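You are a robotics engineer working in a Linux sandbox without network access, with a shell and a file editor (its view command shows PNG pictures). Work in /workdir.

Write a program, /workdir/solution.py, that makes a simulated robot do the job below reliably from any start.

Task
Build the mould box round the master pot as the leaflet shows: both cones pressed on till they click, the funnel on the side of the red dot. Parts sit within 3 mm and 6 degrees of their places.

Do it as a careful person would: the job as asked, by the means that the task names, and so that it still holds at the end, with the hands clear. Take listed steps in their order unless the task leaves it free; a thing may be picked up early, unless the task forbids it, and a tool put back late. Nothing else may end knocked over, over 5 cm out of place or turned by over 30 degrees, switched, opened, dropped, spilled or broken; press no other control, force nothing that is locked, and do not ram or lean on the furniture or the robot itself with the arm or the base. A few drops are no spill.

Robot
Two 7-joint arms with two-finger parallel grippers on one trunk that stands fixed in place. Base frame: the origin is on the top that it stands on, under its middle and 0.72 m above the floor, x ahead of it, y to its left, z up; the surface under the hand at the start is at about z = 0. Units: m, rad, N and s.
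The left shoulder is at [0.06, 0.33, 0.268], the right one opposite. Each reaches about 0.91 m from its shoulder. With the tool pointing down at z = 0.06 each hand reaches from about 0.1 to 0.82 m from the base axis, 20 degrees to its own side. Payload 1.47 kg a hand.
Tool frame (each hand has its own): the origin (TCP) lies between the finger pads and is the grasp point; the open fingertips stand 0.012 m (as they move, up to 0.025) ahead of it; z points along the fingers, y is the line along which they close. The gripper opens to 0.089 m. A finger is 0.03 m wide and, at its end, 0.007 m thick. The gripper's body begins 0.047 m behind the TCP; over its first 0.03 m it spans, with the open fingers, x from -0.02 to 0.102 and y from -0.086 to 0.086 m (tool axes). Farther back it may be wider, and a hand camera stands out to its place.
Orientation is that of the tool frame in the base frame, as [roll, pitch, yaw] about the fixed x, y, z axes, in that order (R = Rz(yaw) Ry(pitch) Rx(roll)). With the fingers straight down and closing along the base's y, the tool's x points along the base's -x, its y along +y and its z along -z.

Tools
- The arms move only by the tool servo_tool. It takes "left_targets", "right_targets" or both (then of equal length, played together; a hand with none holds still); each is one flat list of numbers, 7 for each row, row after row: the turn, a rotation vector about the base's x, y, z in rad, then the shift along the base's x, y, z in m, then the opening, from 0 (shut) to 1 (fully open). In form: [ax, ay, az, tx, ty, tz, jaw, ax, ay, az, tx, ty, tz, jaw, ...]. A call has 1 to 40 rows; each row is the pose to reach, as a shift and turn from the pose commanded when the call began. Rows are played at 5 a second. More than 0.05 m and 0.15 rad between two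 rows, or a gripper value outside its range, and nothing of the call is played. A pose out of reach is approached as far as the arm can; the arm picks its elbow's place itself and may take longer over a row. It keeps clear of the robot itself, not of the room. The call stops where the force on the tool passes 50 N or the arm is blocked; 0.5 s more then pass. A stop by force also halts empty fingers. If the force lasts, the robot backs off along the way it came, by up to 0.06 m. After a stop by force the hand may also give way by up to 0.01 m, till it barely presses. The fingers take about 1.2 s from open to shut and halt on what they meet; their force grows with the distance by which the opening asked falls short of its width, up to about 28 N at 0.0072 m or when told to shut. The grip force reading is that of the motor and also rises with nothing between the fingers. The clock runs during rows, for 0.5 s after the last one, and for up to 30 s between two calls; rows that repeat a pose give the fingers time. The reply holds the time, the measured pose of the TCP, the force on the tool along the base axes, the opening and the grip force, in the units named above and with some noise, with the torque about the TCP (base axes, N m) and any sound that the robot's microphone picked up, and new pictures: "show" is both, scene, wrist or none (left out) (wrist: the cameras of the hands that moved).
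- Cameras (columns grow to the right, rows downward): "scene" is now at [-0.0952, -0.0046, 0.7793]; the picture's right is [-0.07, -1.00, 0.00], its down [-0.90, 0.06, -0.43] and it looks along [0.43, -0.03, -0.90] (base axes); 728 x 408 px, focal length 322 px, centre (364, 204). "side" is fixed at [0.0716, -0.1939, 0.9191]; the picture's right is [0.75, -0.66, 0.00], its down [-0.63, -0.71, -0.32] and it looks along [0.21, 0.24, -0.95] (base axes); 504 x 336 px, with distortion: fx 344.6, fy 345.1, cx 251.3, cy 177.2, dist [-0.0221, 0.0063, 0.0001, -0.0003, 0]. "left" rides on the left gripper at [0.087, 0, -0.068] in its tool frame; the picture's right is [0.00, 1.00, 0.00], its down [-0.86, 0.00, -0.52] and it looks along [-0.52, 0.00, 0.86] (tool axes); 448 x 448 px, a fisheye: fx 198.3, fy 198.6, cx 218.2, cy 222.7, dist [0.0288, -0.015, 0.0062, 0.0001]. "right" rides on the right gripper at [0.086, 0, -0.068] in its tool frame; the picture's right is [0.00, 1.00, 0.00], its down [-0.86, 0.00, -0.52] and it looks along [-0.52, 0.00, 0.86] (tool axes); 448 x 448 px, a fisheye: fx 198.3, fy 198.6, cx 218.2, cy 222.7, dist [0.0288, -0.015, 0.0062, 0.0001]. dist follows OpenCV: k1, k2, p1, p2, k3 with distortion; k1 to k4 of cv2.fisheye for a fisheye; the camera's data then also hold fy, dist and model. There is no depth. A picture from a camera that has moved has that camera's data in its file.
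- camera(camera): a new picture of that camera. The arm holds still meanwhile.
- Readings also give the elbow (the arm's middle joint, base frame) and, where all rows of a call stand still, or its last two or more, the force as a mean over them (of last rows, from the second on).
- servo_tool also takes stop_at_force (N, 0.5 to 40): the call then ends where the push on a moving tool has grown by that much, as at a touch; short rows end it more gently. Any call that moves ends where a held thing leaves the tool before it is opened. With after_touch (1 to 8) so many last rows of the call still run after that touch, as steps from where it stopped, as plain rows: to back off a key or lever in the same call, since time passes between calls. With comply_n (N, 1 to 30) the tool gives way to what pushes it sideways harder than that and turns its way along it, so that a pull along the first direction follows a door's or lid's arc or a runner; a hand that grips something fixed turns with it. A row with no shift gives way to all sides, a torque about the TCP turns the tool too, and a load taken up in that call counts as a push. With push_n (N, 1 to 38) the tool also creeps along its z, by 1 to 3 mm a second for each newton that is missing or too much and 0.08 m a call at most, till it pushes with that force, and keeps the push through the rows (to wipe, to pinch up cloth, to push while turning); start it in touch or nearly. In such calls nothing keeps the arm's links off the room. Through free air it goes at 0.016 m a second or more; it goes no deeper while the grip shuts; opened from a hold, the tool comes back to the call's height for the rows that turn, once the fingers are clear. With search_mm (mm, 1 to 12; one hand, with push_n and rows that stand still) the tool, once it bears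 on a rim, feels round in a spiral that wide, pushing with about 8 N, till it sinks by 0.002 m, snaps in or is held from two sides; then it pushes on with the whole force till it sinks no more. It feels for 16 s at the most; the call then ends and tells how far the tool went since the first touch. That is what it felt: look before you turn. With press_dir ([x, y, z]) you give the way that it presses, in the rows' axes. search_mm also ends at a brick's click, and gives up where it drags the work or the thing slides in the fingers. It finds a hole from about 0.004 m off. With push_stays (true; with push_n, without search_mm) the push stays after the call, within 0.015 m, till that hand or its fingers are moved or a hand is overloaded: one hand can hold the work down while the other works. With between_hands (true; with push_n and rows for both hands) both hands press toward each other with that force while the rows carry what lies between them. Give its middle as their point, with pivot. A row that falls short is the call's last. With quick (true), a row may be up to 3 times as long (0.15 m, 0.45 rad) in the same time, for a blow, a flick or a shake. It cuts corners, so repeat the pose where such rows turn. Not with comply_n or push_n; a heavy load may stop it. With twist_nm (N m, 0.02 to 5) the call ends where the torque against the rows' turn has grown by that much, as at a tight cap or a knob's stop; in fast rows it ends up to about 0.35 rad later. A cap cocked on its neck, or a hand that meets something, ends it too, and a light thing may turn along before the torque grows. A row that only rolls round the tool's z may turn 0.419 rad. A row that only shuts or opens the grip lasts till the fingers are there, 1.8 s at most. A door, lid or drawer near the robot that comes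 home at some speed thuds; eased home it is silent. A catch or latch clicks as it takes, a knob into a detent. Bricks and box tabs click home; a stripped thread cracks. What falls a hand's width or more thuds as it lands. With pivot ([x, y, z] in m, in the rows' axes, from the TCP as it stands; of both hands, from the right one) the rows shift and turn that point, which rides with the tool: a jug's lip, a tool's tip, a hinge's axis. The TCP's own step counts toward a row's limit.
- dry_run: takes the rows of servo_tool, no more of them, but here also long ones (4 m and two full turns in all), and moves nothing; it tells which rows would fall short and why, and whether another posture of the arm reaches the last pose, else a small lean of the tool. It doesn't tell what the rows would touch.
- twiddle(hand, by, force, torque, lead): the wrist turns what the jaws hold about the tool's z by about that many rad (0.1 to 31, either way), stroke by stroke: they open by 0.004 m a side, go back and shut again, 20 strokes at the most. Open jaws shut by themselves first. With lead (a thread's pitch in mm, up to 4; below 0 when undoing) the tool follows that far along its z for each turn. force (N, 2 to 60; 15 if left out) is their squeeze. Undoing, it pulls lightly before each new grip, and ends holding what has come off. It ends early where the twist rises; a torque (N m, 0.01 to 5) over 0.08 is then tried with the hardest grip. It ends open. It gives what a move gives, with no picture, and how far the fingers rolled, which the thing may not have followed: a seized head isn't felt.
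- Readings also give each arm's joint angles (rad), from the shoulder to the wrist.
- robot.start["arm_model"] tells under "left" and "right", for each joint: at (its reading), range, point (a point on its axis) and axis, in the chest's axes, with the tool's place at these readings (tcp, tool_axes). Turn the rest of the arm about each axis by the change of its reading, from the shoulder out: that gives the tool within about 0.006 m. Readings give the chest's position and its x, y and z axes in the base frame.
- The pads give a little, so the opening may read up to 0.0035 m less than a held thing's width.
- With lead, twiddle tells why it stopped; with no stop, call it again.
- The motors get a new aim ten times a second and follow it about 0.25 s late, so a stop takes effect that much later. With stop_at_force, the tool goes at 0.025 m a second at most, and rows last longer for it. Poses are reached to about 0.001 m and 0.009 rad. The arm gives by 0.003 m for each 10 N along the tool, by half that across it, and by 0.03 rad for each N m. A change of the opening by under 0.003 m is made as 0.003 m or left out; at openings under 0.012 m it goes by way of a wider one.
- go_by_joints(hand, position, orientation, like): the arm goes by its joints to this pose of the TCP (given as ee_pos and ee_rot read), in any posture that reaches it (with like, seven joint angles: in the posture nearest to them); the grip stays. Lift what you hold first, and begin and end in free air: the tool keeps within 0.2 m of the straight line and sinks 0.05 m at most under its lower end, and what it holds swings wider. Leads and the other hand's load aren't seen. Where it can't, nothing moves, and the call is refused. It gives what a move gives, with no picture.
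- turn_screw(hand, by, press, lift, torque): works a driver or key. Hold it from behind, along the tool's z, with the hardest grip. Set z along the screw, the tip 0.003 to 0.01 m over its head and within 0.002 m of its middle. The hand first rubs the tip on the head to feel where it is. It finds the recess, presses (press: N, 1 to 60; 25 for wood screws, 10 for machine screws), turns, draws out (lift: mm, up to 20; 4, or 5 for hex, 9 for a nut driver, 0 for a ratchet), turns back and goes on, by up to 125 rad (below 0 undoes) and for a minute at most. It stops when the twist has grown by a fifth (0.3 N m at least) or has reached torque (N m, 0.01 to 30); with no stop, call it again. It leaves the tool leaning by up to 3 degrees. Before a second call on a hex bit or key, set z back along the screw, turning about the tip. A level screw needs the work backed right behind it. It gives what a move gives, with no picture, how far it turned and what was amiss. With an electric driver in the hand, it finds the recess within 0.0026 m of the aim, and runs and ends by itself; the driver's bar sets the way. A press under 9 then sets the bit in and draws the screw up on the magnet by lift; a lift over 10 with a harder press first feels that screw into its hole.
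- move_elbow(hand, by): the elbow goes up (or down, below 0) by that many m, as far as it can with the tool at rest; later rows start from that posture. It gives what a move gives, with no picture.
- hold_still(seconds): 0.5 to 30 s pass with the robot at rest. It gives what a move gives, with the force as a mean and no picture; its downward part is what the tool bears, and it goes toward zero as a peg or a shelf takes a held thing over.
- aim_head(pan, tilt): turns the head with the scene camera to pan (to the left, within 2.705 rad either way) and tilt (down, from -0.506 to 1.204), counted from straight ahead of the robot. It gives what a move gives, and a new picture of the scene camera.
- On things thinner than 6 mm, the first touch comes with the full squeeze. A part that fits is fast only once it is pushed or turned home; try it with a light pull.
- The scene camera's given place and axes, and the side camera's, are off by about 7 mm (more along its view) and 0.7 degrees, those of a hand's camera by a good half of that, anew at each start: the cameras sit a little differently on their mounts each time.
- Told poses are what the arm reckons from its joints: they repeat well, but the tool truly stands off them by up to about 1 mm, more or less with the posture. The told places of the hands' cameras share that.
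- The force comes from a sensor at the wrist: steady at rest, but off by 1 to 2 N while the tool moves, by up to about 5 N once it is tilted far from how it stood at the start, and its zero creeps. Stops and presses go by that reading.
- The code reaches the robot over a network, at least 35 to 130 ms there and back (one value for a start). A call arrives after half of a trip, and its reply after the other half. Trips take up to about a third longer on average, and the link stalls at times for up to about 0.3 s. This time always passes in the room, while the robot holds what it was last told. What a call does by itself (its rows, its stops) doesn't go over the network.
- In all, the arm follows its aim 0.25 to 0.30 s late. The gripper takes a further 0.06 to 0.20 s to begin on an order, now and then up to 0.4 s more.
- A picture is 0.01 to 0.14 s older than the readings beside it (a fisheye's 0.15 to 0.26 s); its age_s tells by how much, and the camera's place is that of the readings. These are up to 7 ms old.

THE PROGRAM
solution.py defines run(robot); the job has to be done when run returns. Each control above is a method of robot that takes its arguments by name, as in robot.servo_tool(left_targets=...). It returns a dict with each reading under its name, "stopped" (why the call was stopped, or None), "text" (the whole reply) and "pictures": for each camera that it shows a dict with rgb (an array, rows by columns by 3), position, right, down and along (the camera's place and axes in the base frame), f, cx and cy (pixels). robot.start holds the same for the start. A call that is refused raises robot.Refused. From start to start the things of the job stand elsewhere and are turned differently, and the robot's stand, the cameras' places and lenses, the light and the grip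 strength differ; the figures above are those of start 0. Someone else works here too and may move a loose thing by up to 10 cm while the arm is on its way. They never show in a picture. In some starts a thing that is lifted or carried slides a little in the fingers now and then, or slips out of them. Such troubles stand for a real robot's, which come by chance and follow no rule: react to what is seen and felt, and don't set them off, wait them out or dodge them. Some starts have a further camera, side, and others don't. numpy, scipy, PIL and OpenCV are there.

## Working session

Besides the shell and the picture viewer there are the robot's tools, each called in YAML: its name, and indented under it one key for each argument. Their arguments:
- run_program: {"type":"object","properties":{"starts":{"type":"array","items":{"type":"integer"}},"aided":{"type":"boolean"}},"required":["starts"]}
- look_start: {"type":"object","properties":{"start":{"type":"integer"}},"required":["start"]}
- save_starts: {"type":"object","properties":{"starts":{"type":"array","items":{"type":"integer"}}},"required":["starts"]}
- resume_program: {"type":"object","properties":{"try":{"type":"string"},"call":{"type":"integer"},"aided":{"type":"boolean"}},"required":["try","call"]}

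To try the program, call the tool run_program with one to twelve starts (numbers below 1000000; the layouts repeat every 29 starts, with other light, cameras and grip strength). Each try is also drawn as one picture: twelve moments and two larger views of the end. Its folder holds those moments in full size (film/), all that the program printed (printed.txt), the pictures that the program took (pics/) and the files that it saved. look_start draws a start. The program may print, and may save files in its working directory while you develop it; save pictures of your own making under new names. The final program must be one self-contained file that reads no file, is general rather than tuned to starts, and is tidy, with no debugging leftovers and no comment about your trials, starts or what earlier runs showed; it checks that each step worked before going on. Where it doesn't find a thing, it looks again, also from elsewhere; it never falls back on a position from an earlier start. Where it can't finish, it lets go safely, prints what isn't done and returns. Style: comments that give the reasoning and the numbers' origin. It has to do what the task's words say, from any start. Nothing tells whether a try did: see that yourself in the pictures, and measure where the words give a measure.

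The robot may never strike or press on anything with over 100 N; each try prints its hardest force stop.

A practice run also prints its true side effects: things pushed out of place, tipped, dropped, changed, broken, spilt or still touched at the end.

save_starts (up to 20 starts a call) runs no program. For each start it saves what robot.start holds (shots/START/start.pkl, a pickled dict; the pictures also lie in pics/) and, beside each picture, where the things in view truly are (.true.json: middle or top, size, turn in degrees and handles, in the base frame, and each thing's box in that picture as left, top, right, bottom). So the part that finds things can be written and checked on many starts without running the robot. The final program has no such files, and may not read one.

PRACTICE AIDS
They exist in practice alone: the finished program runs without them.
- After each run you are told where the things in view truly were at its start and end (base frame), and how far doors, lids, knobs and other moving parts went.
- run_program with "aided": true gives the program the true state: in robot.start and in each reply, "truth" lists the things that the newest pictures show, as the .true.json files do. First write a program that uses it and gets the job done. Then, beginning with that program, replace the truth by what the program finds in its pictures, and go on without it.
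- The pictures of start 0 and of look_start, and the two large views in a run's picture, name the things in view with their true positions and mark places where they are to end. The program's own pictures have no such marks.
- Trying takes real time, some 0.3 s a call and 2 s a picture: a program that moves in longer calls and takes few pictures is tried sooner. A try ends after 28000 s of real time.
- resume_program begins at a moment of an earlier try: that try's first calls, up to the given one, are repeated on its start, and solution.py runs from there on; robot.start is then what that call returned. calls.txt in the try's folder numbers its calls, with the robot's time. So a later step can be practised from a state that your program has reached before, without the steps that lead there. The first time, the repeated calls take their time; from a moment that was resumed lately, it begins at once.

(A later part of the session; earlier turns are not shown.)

View /workdir/view/s1033.png

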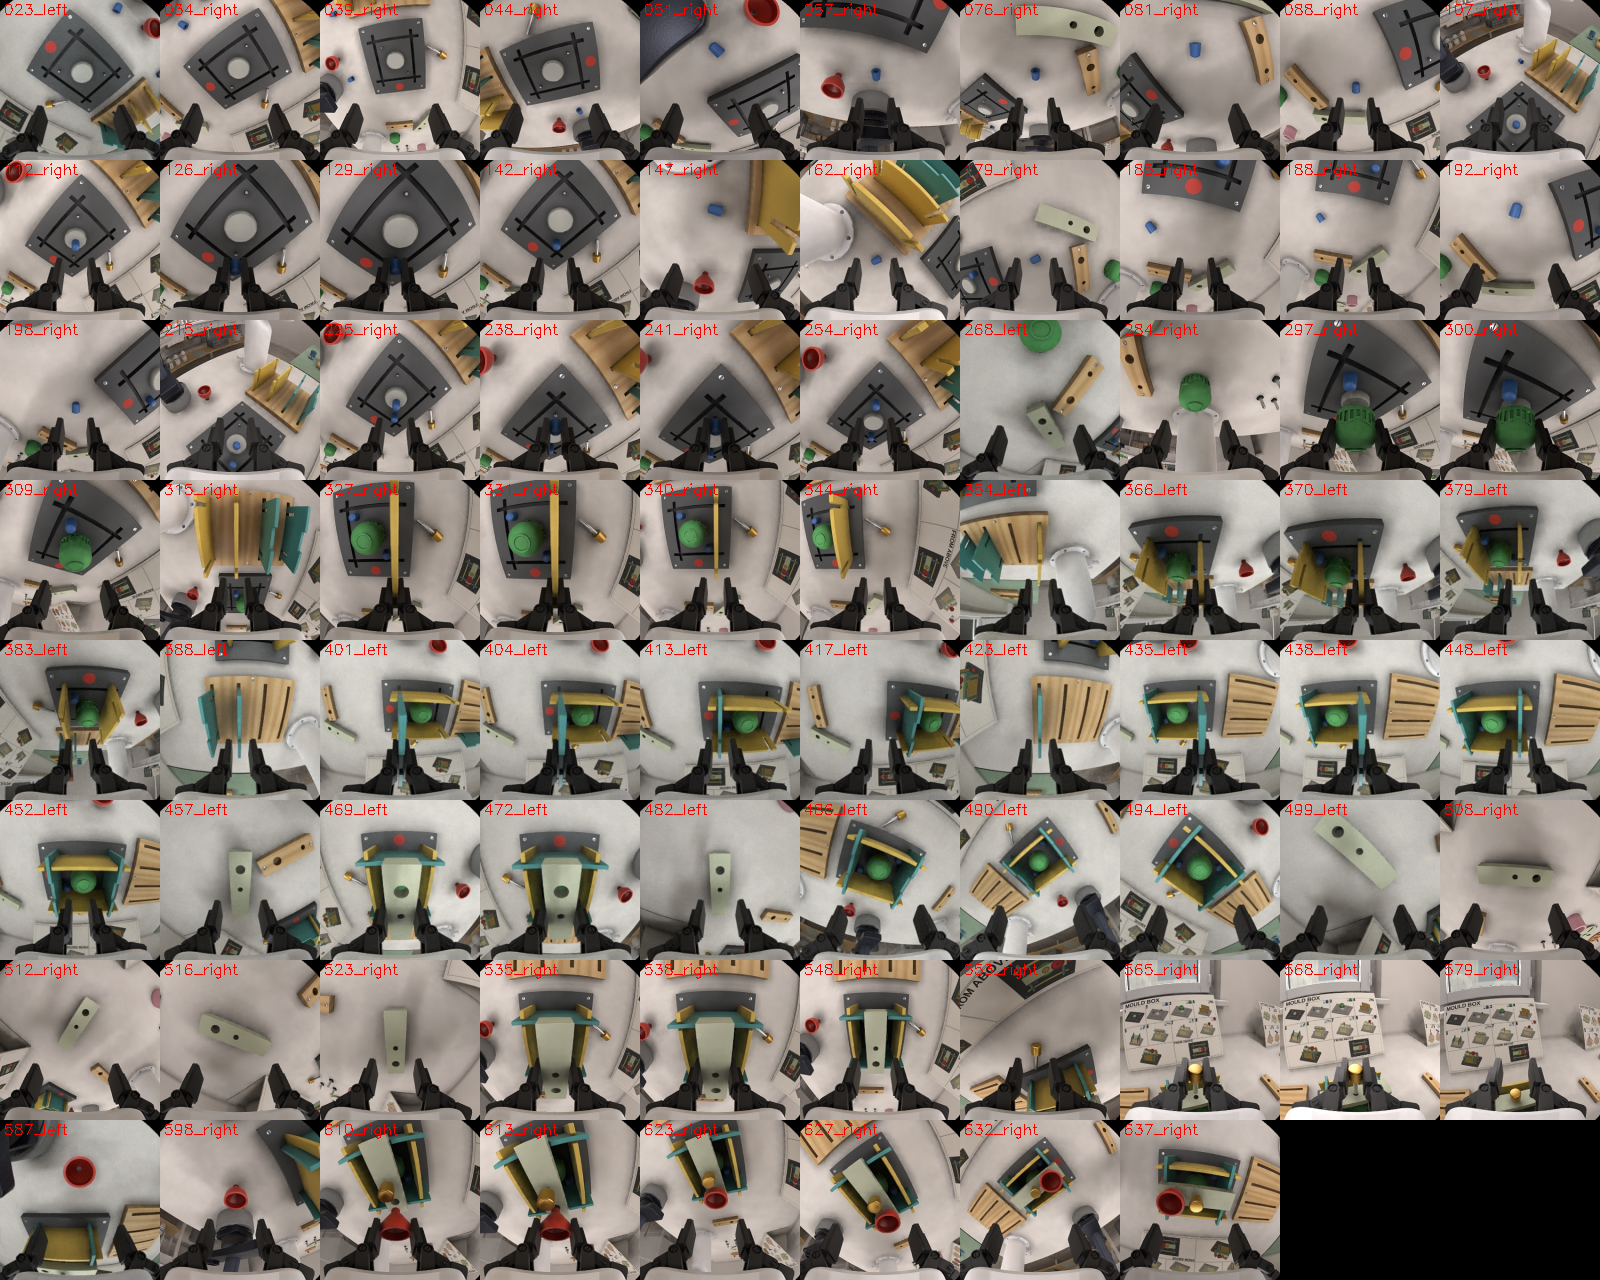

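View /workdir/view/s1028.png

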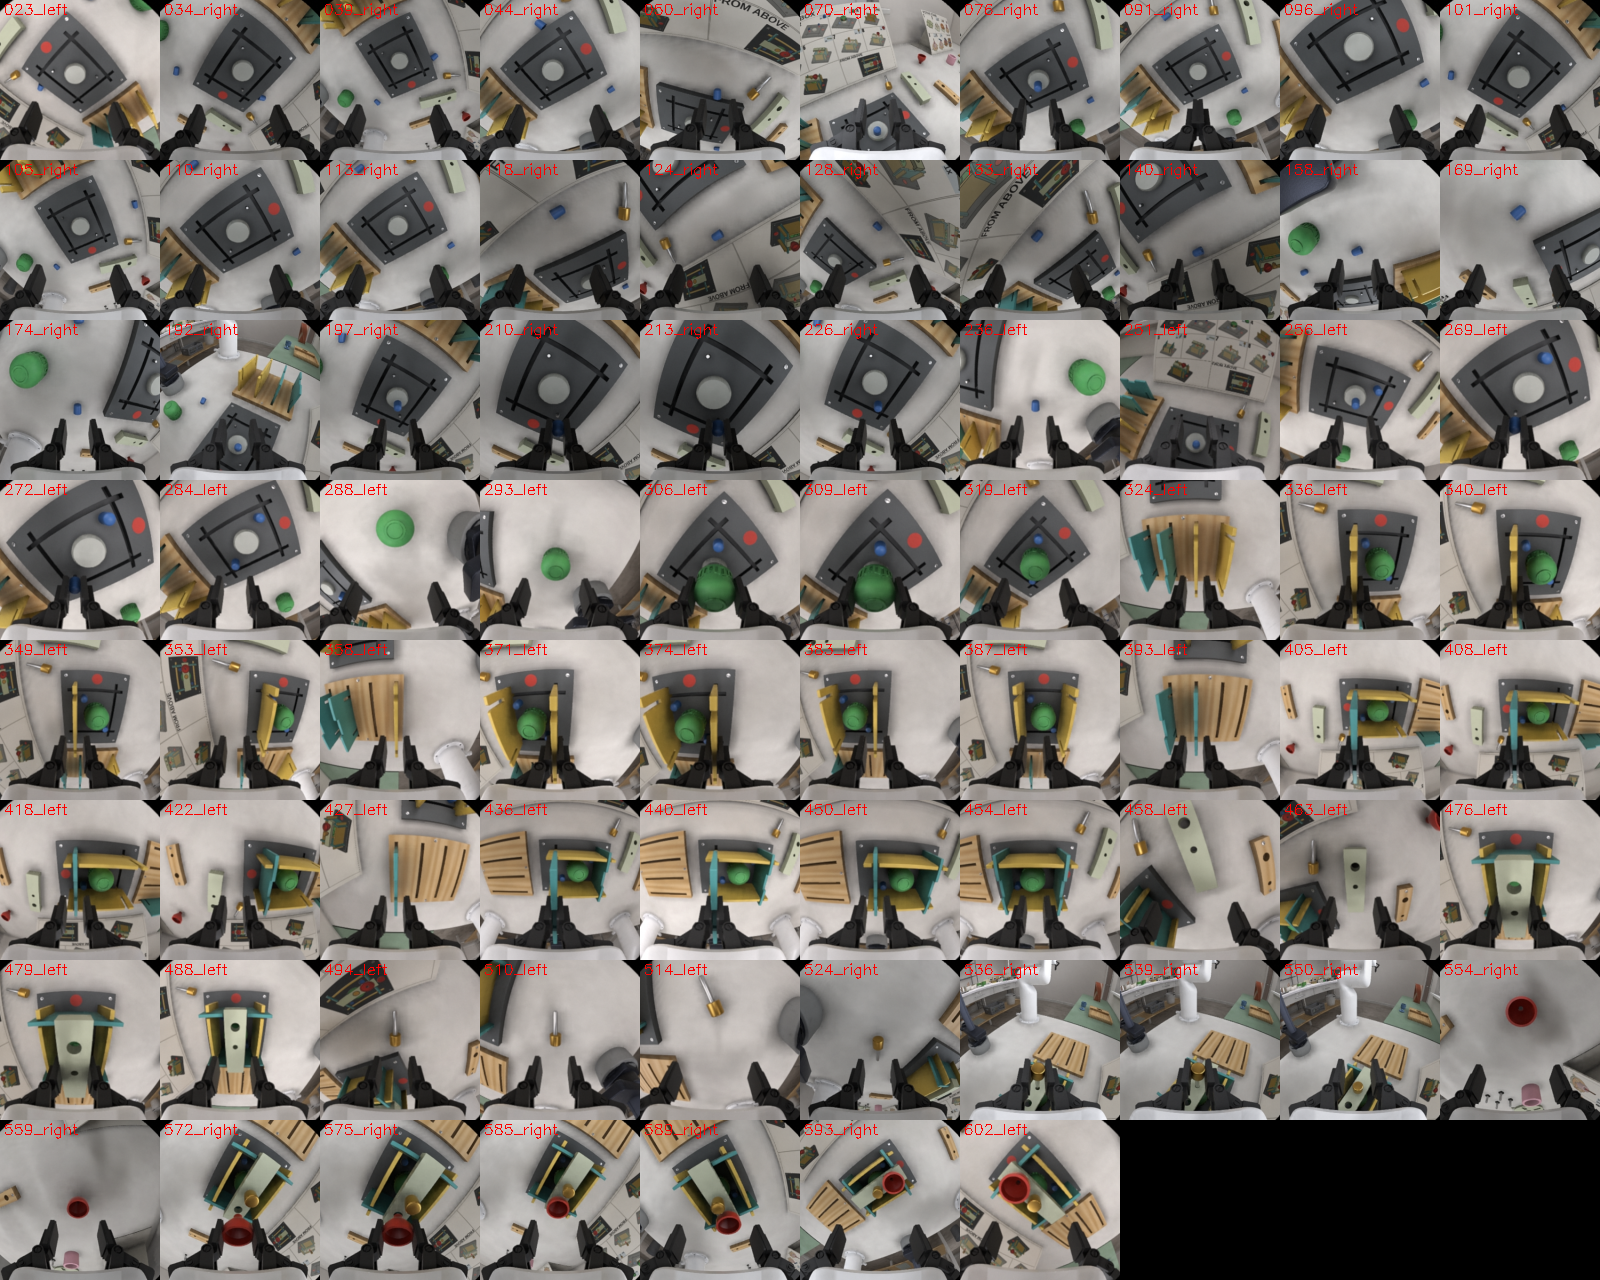

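View /workdir/view/s1034.png

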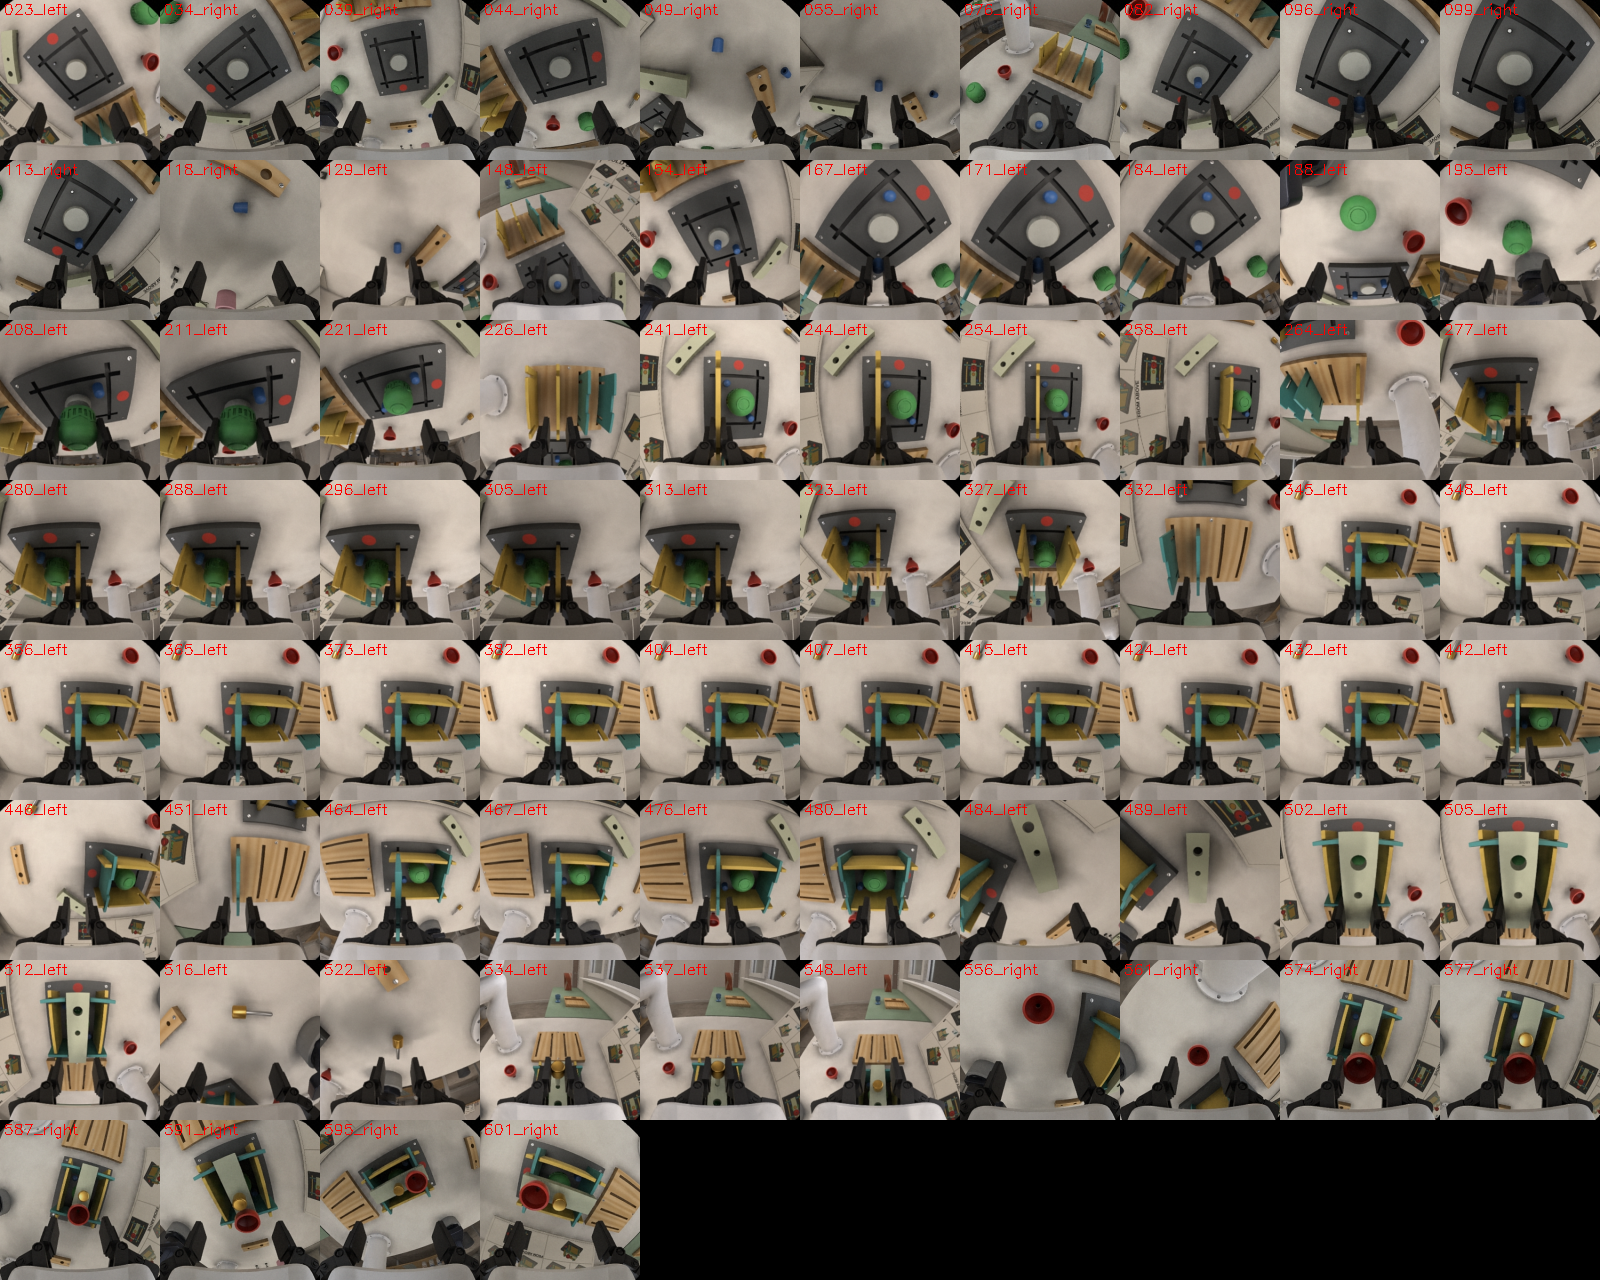

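View /workdir/view/s1027.png

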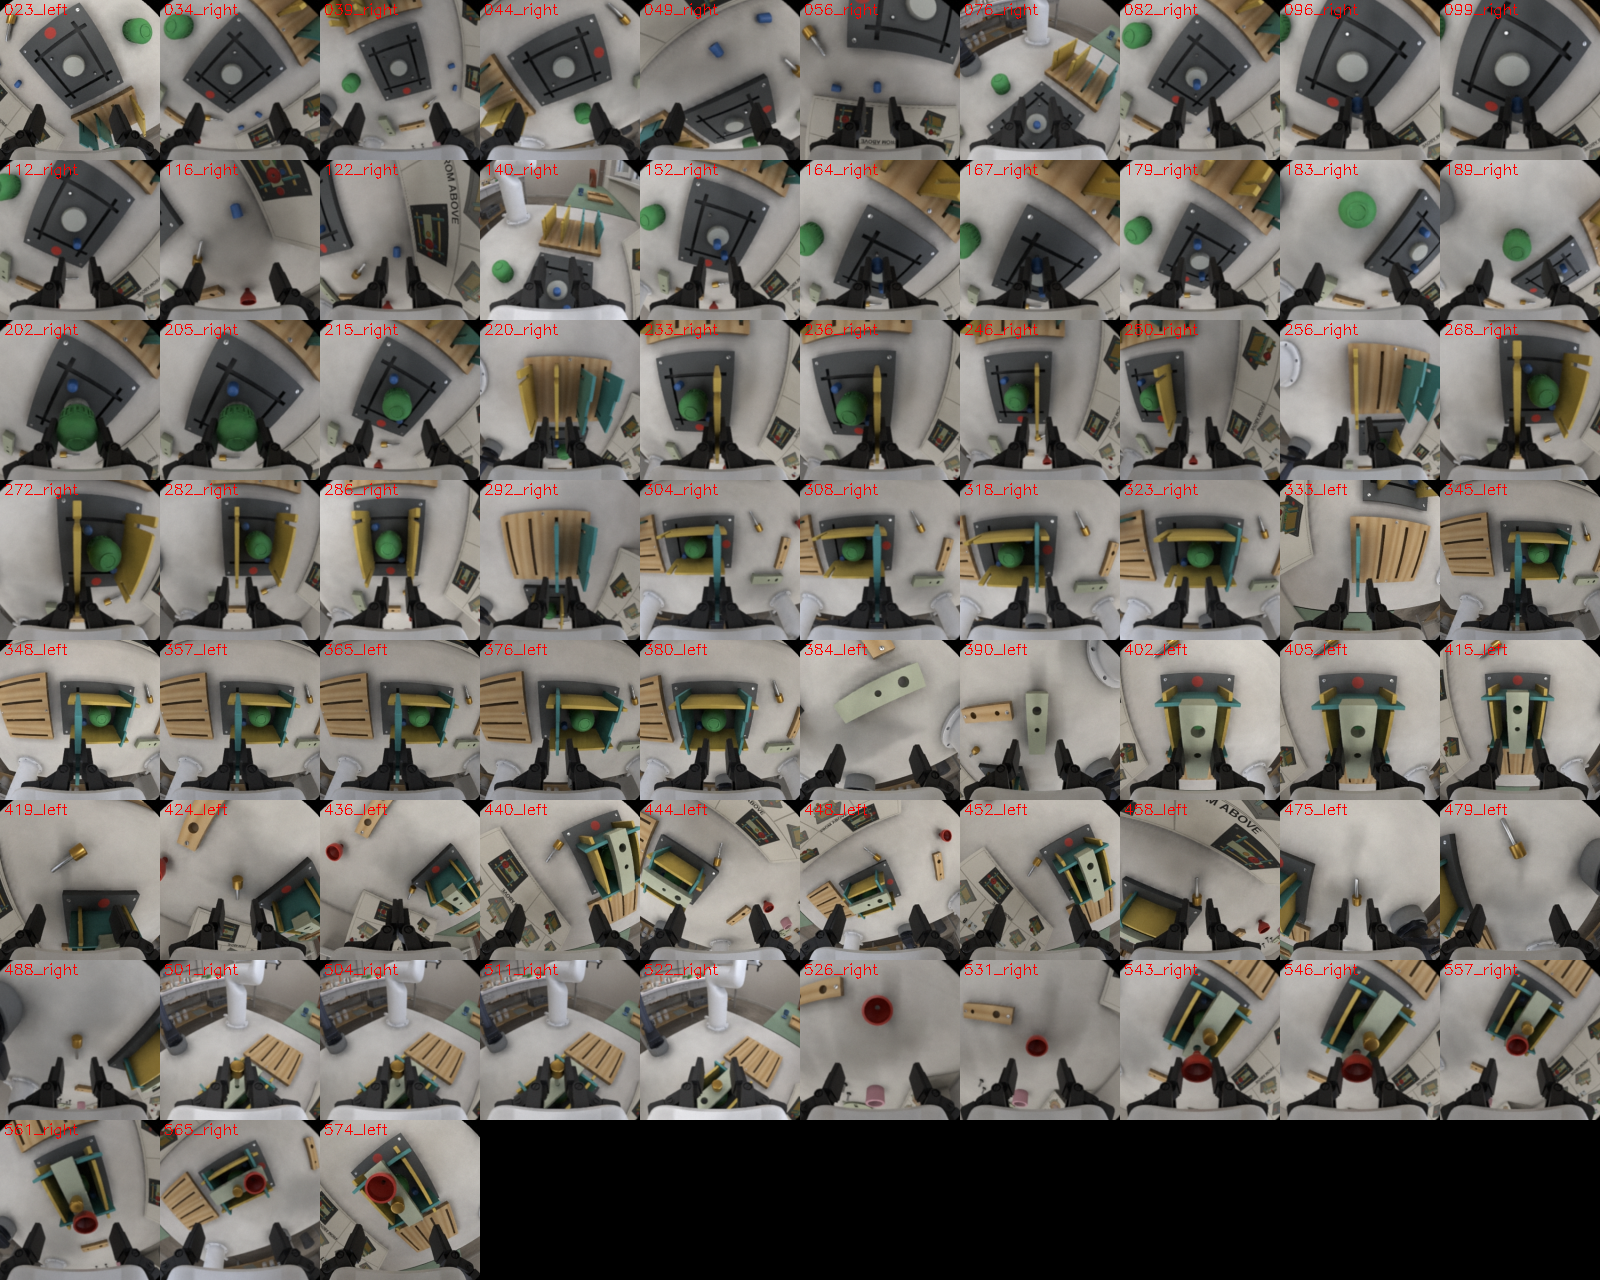

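```bash
cd /workdir && cmp solution.py final_v1.py && cmp solution.py runs/070_start1035/solution.py && cmp solution.py runs/066_start1000/solution.py && python -m py_compile solution.py && echo "identical to the tested file"; grep -nE "open\(|pickle|imwrite|imread|truth|trace\(|#DBG" solution.py | head; grep -n "^import\|^from" solution.py
```

```text
identical to the tested file
19:import contextlib
20:import itertools
21:from collections import namedtuple
23:import cv2
24:import numpy as np
25:from scipy.ndimage import gaussian_filter1d
26:from scipy.spatial import cKDTree
27:from scipy.spatial.transform import Rotation
```

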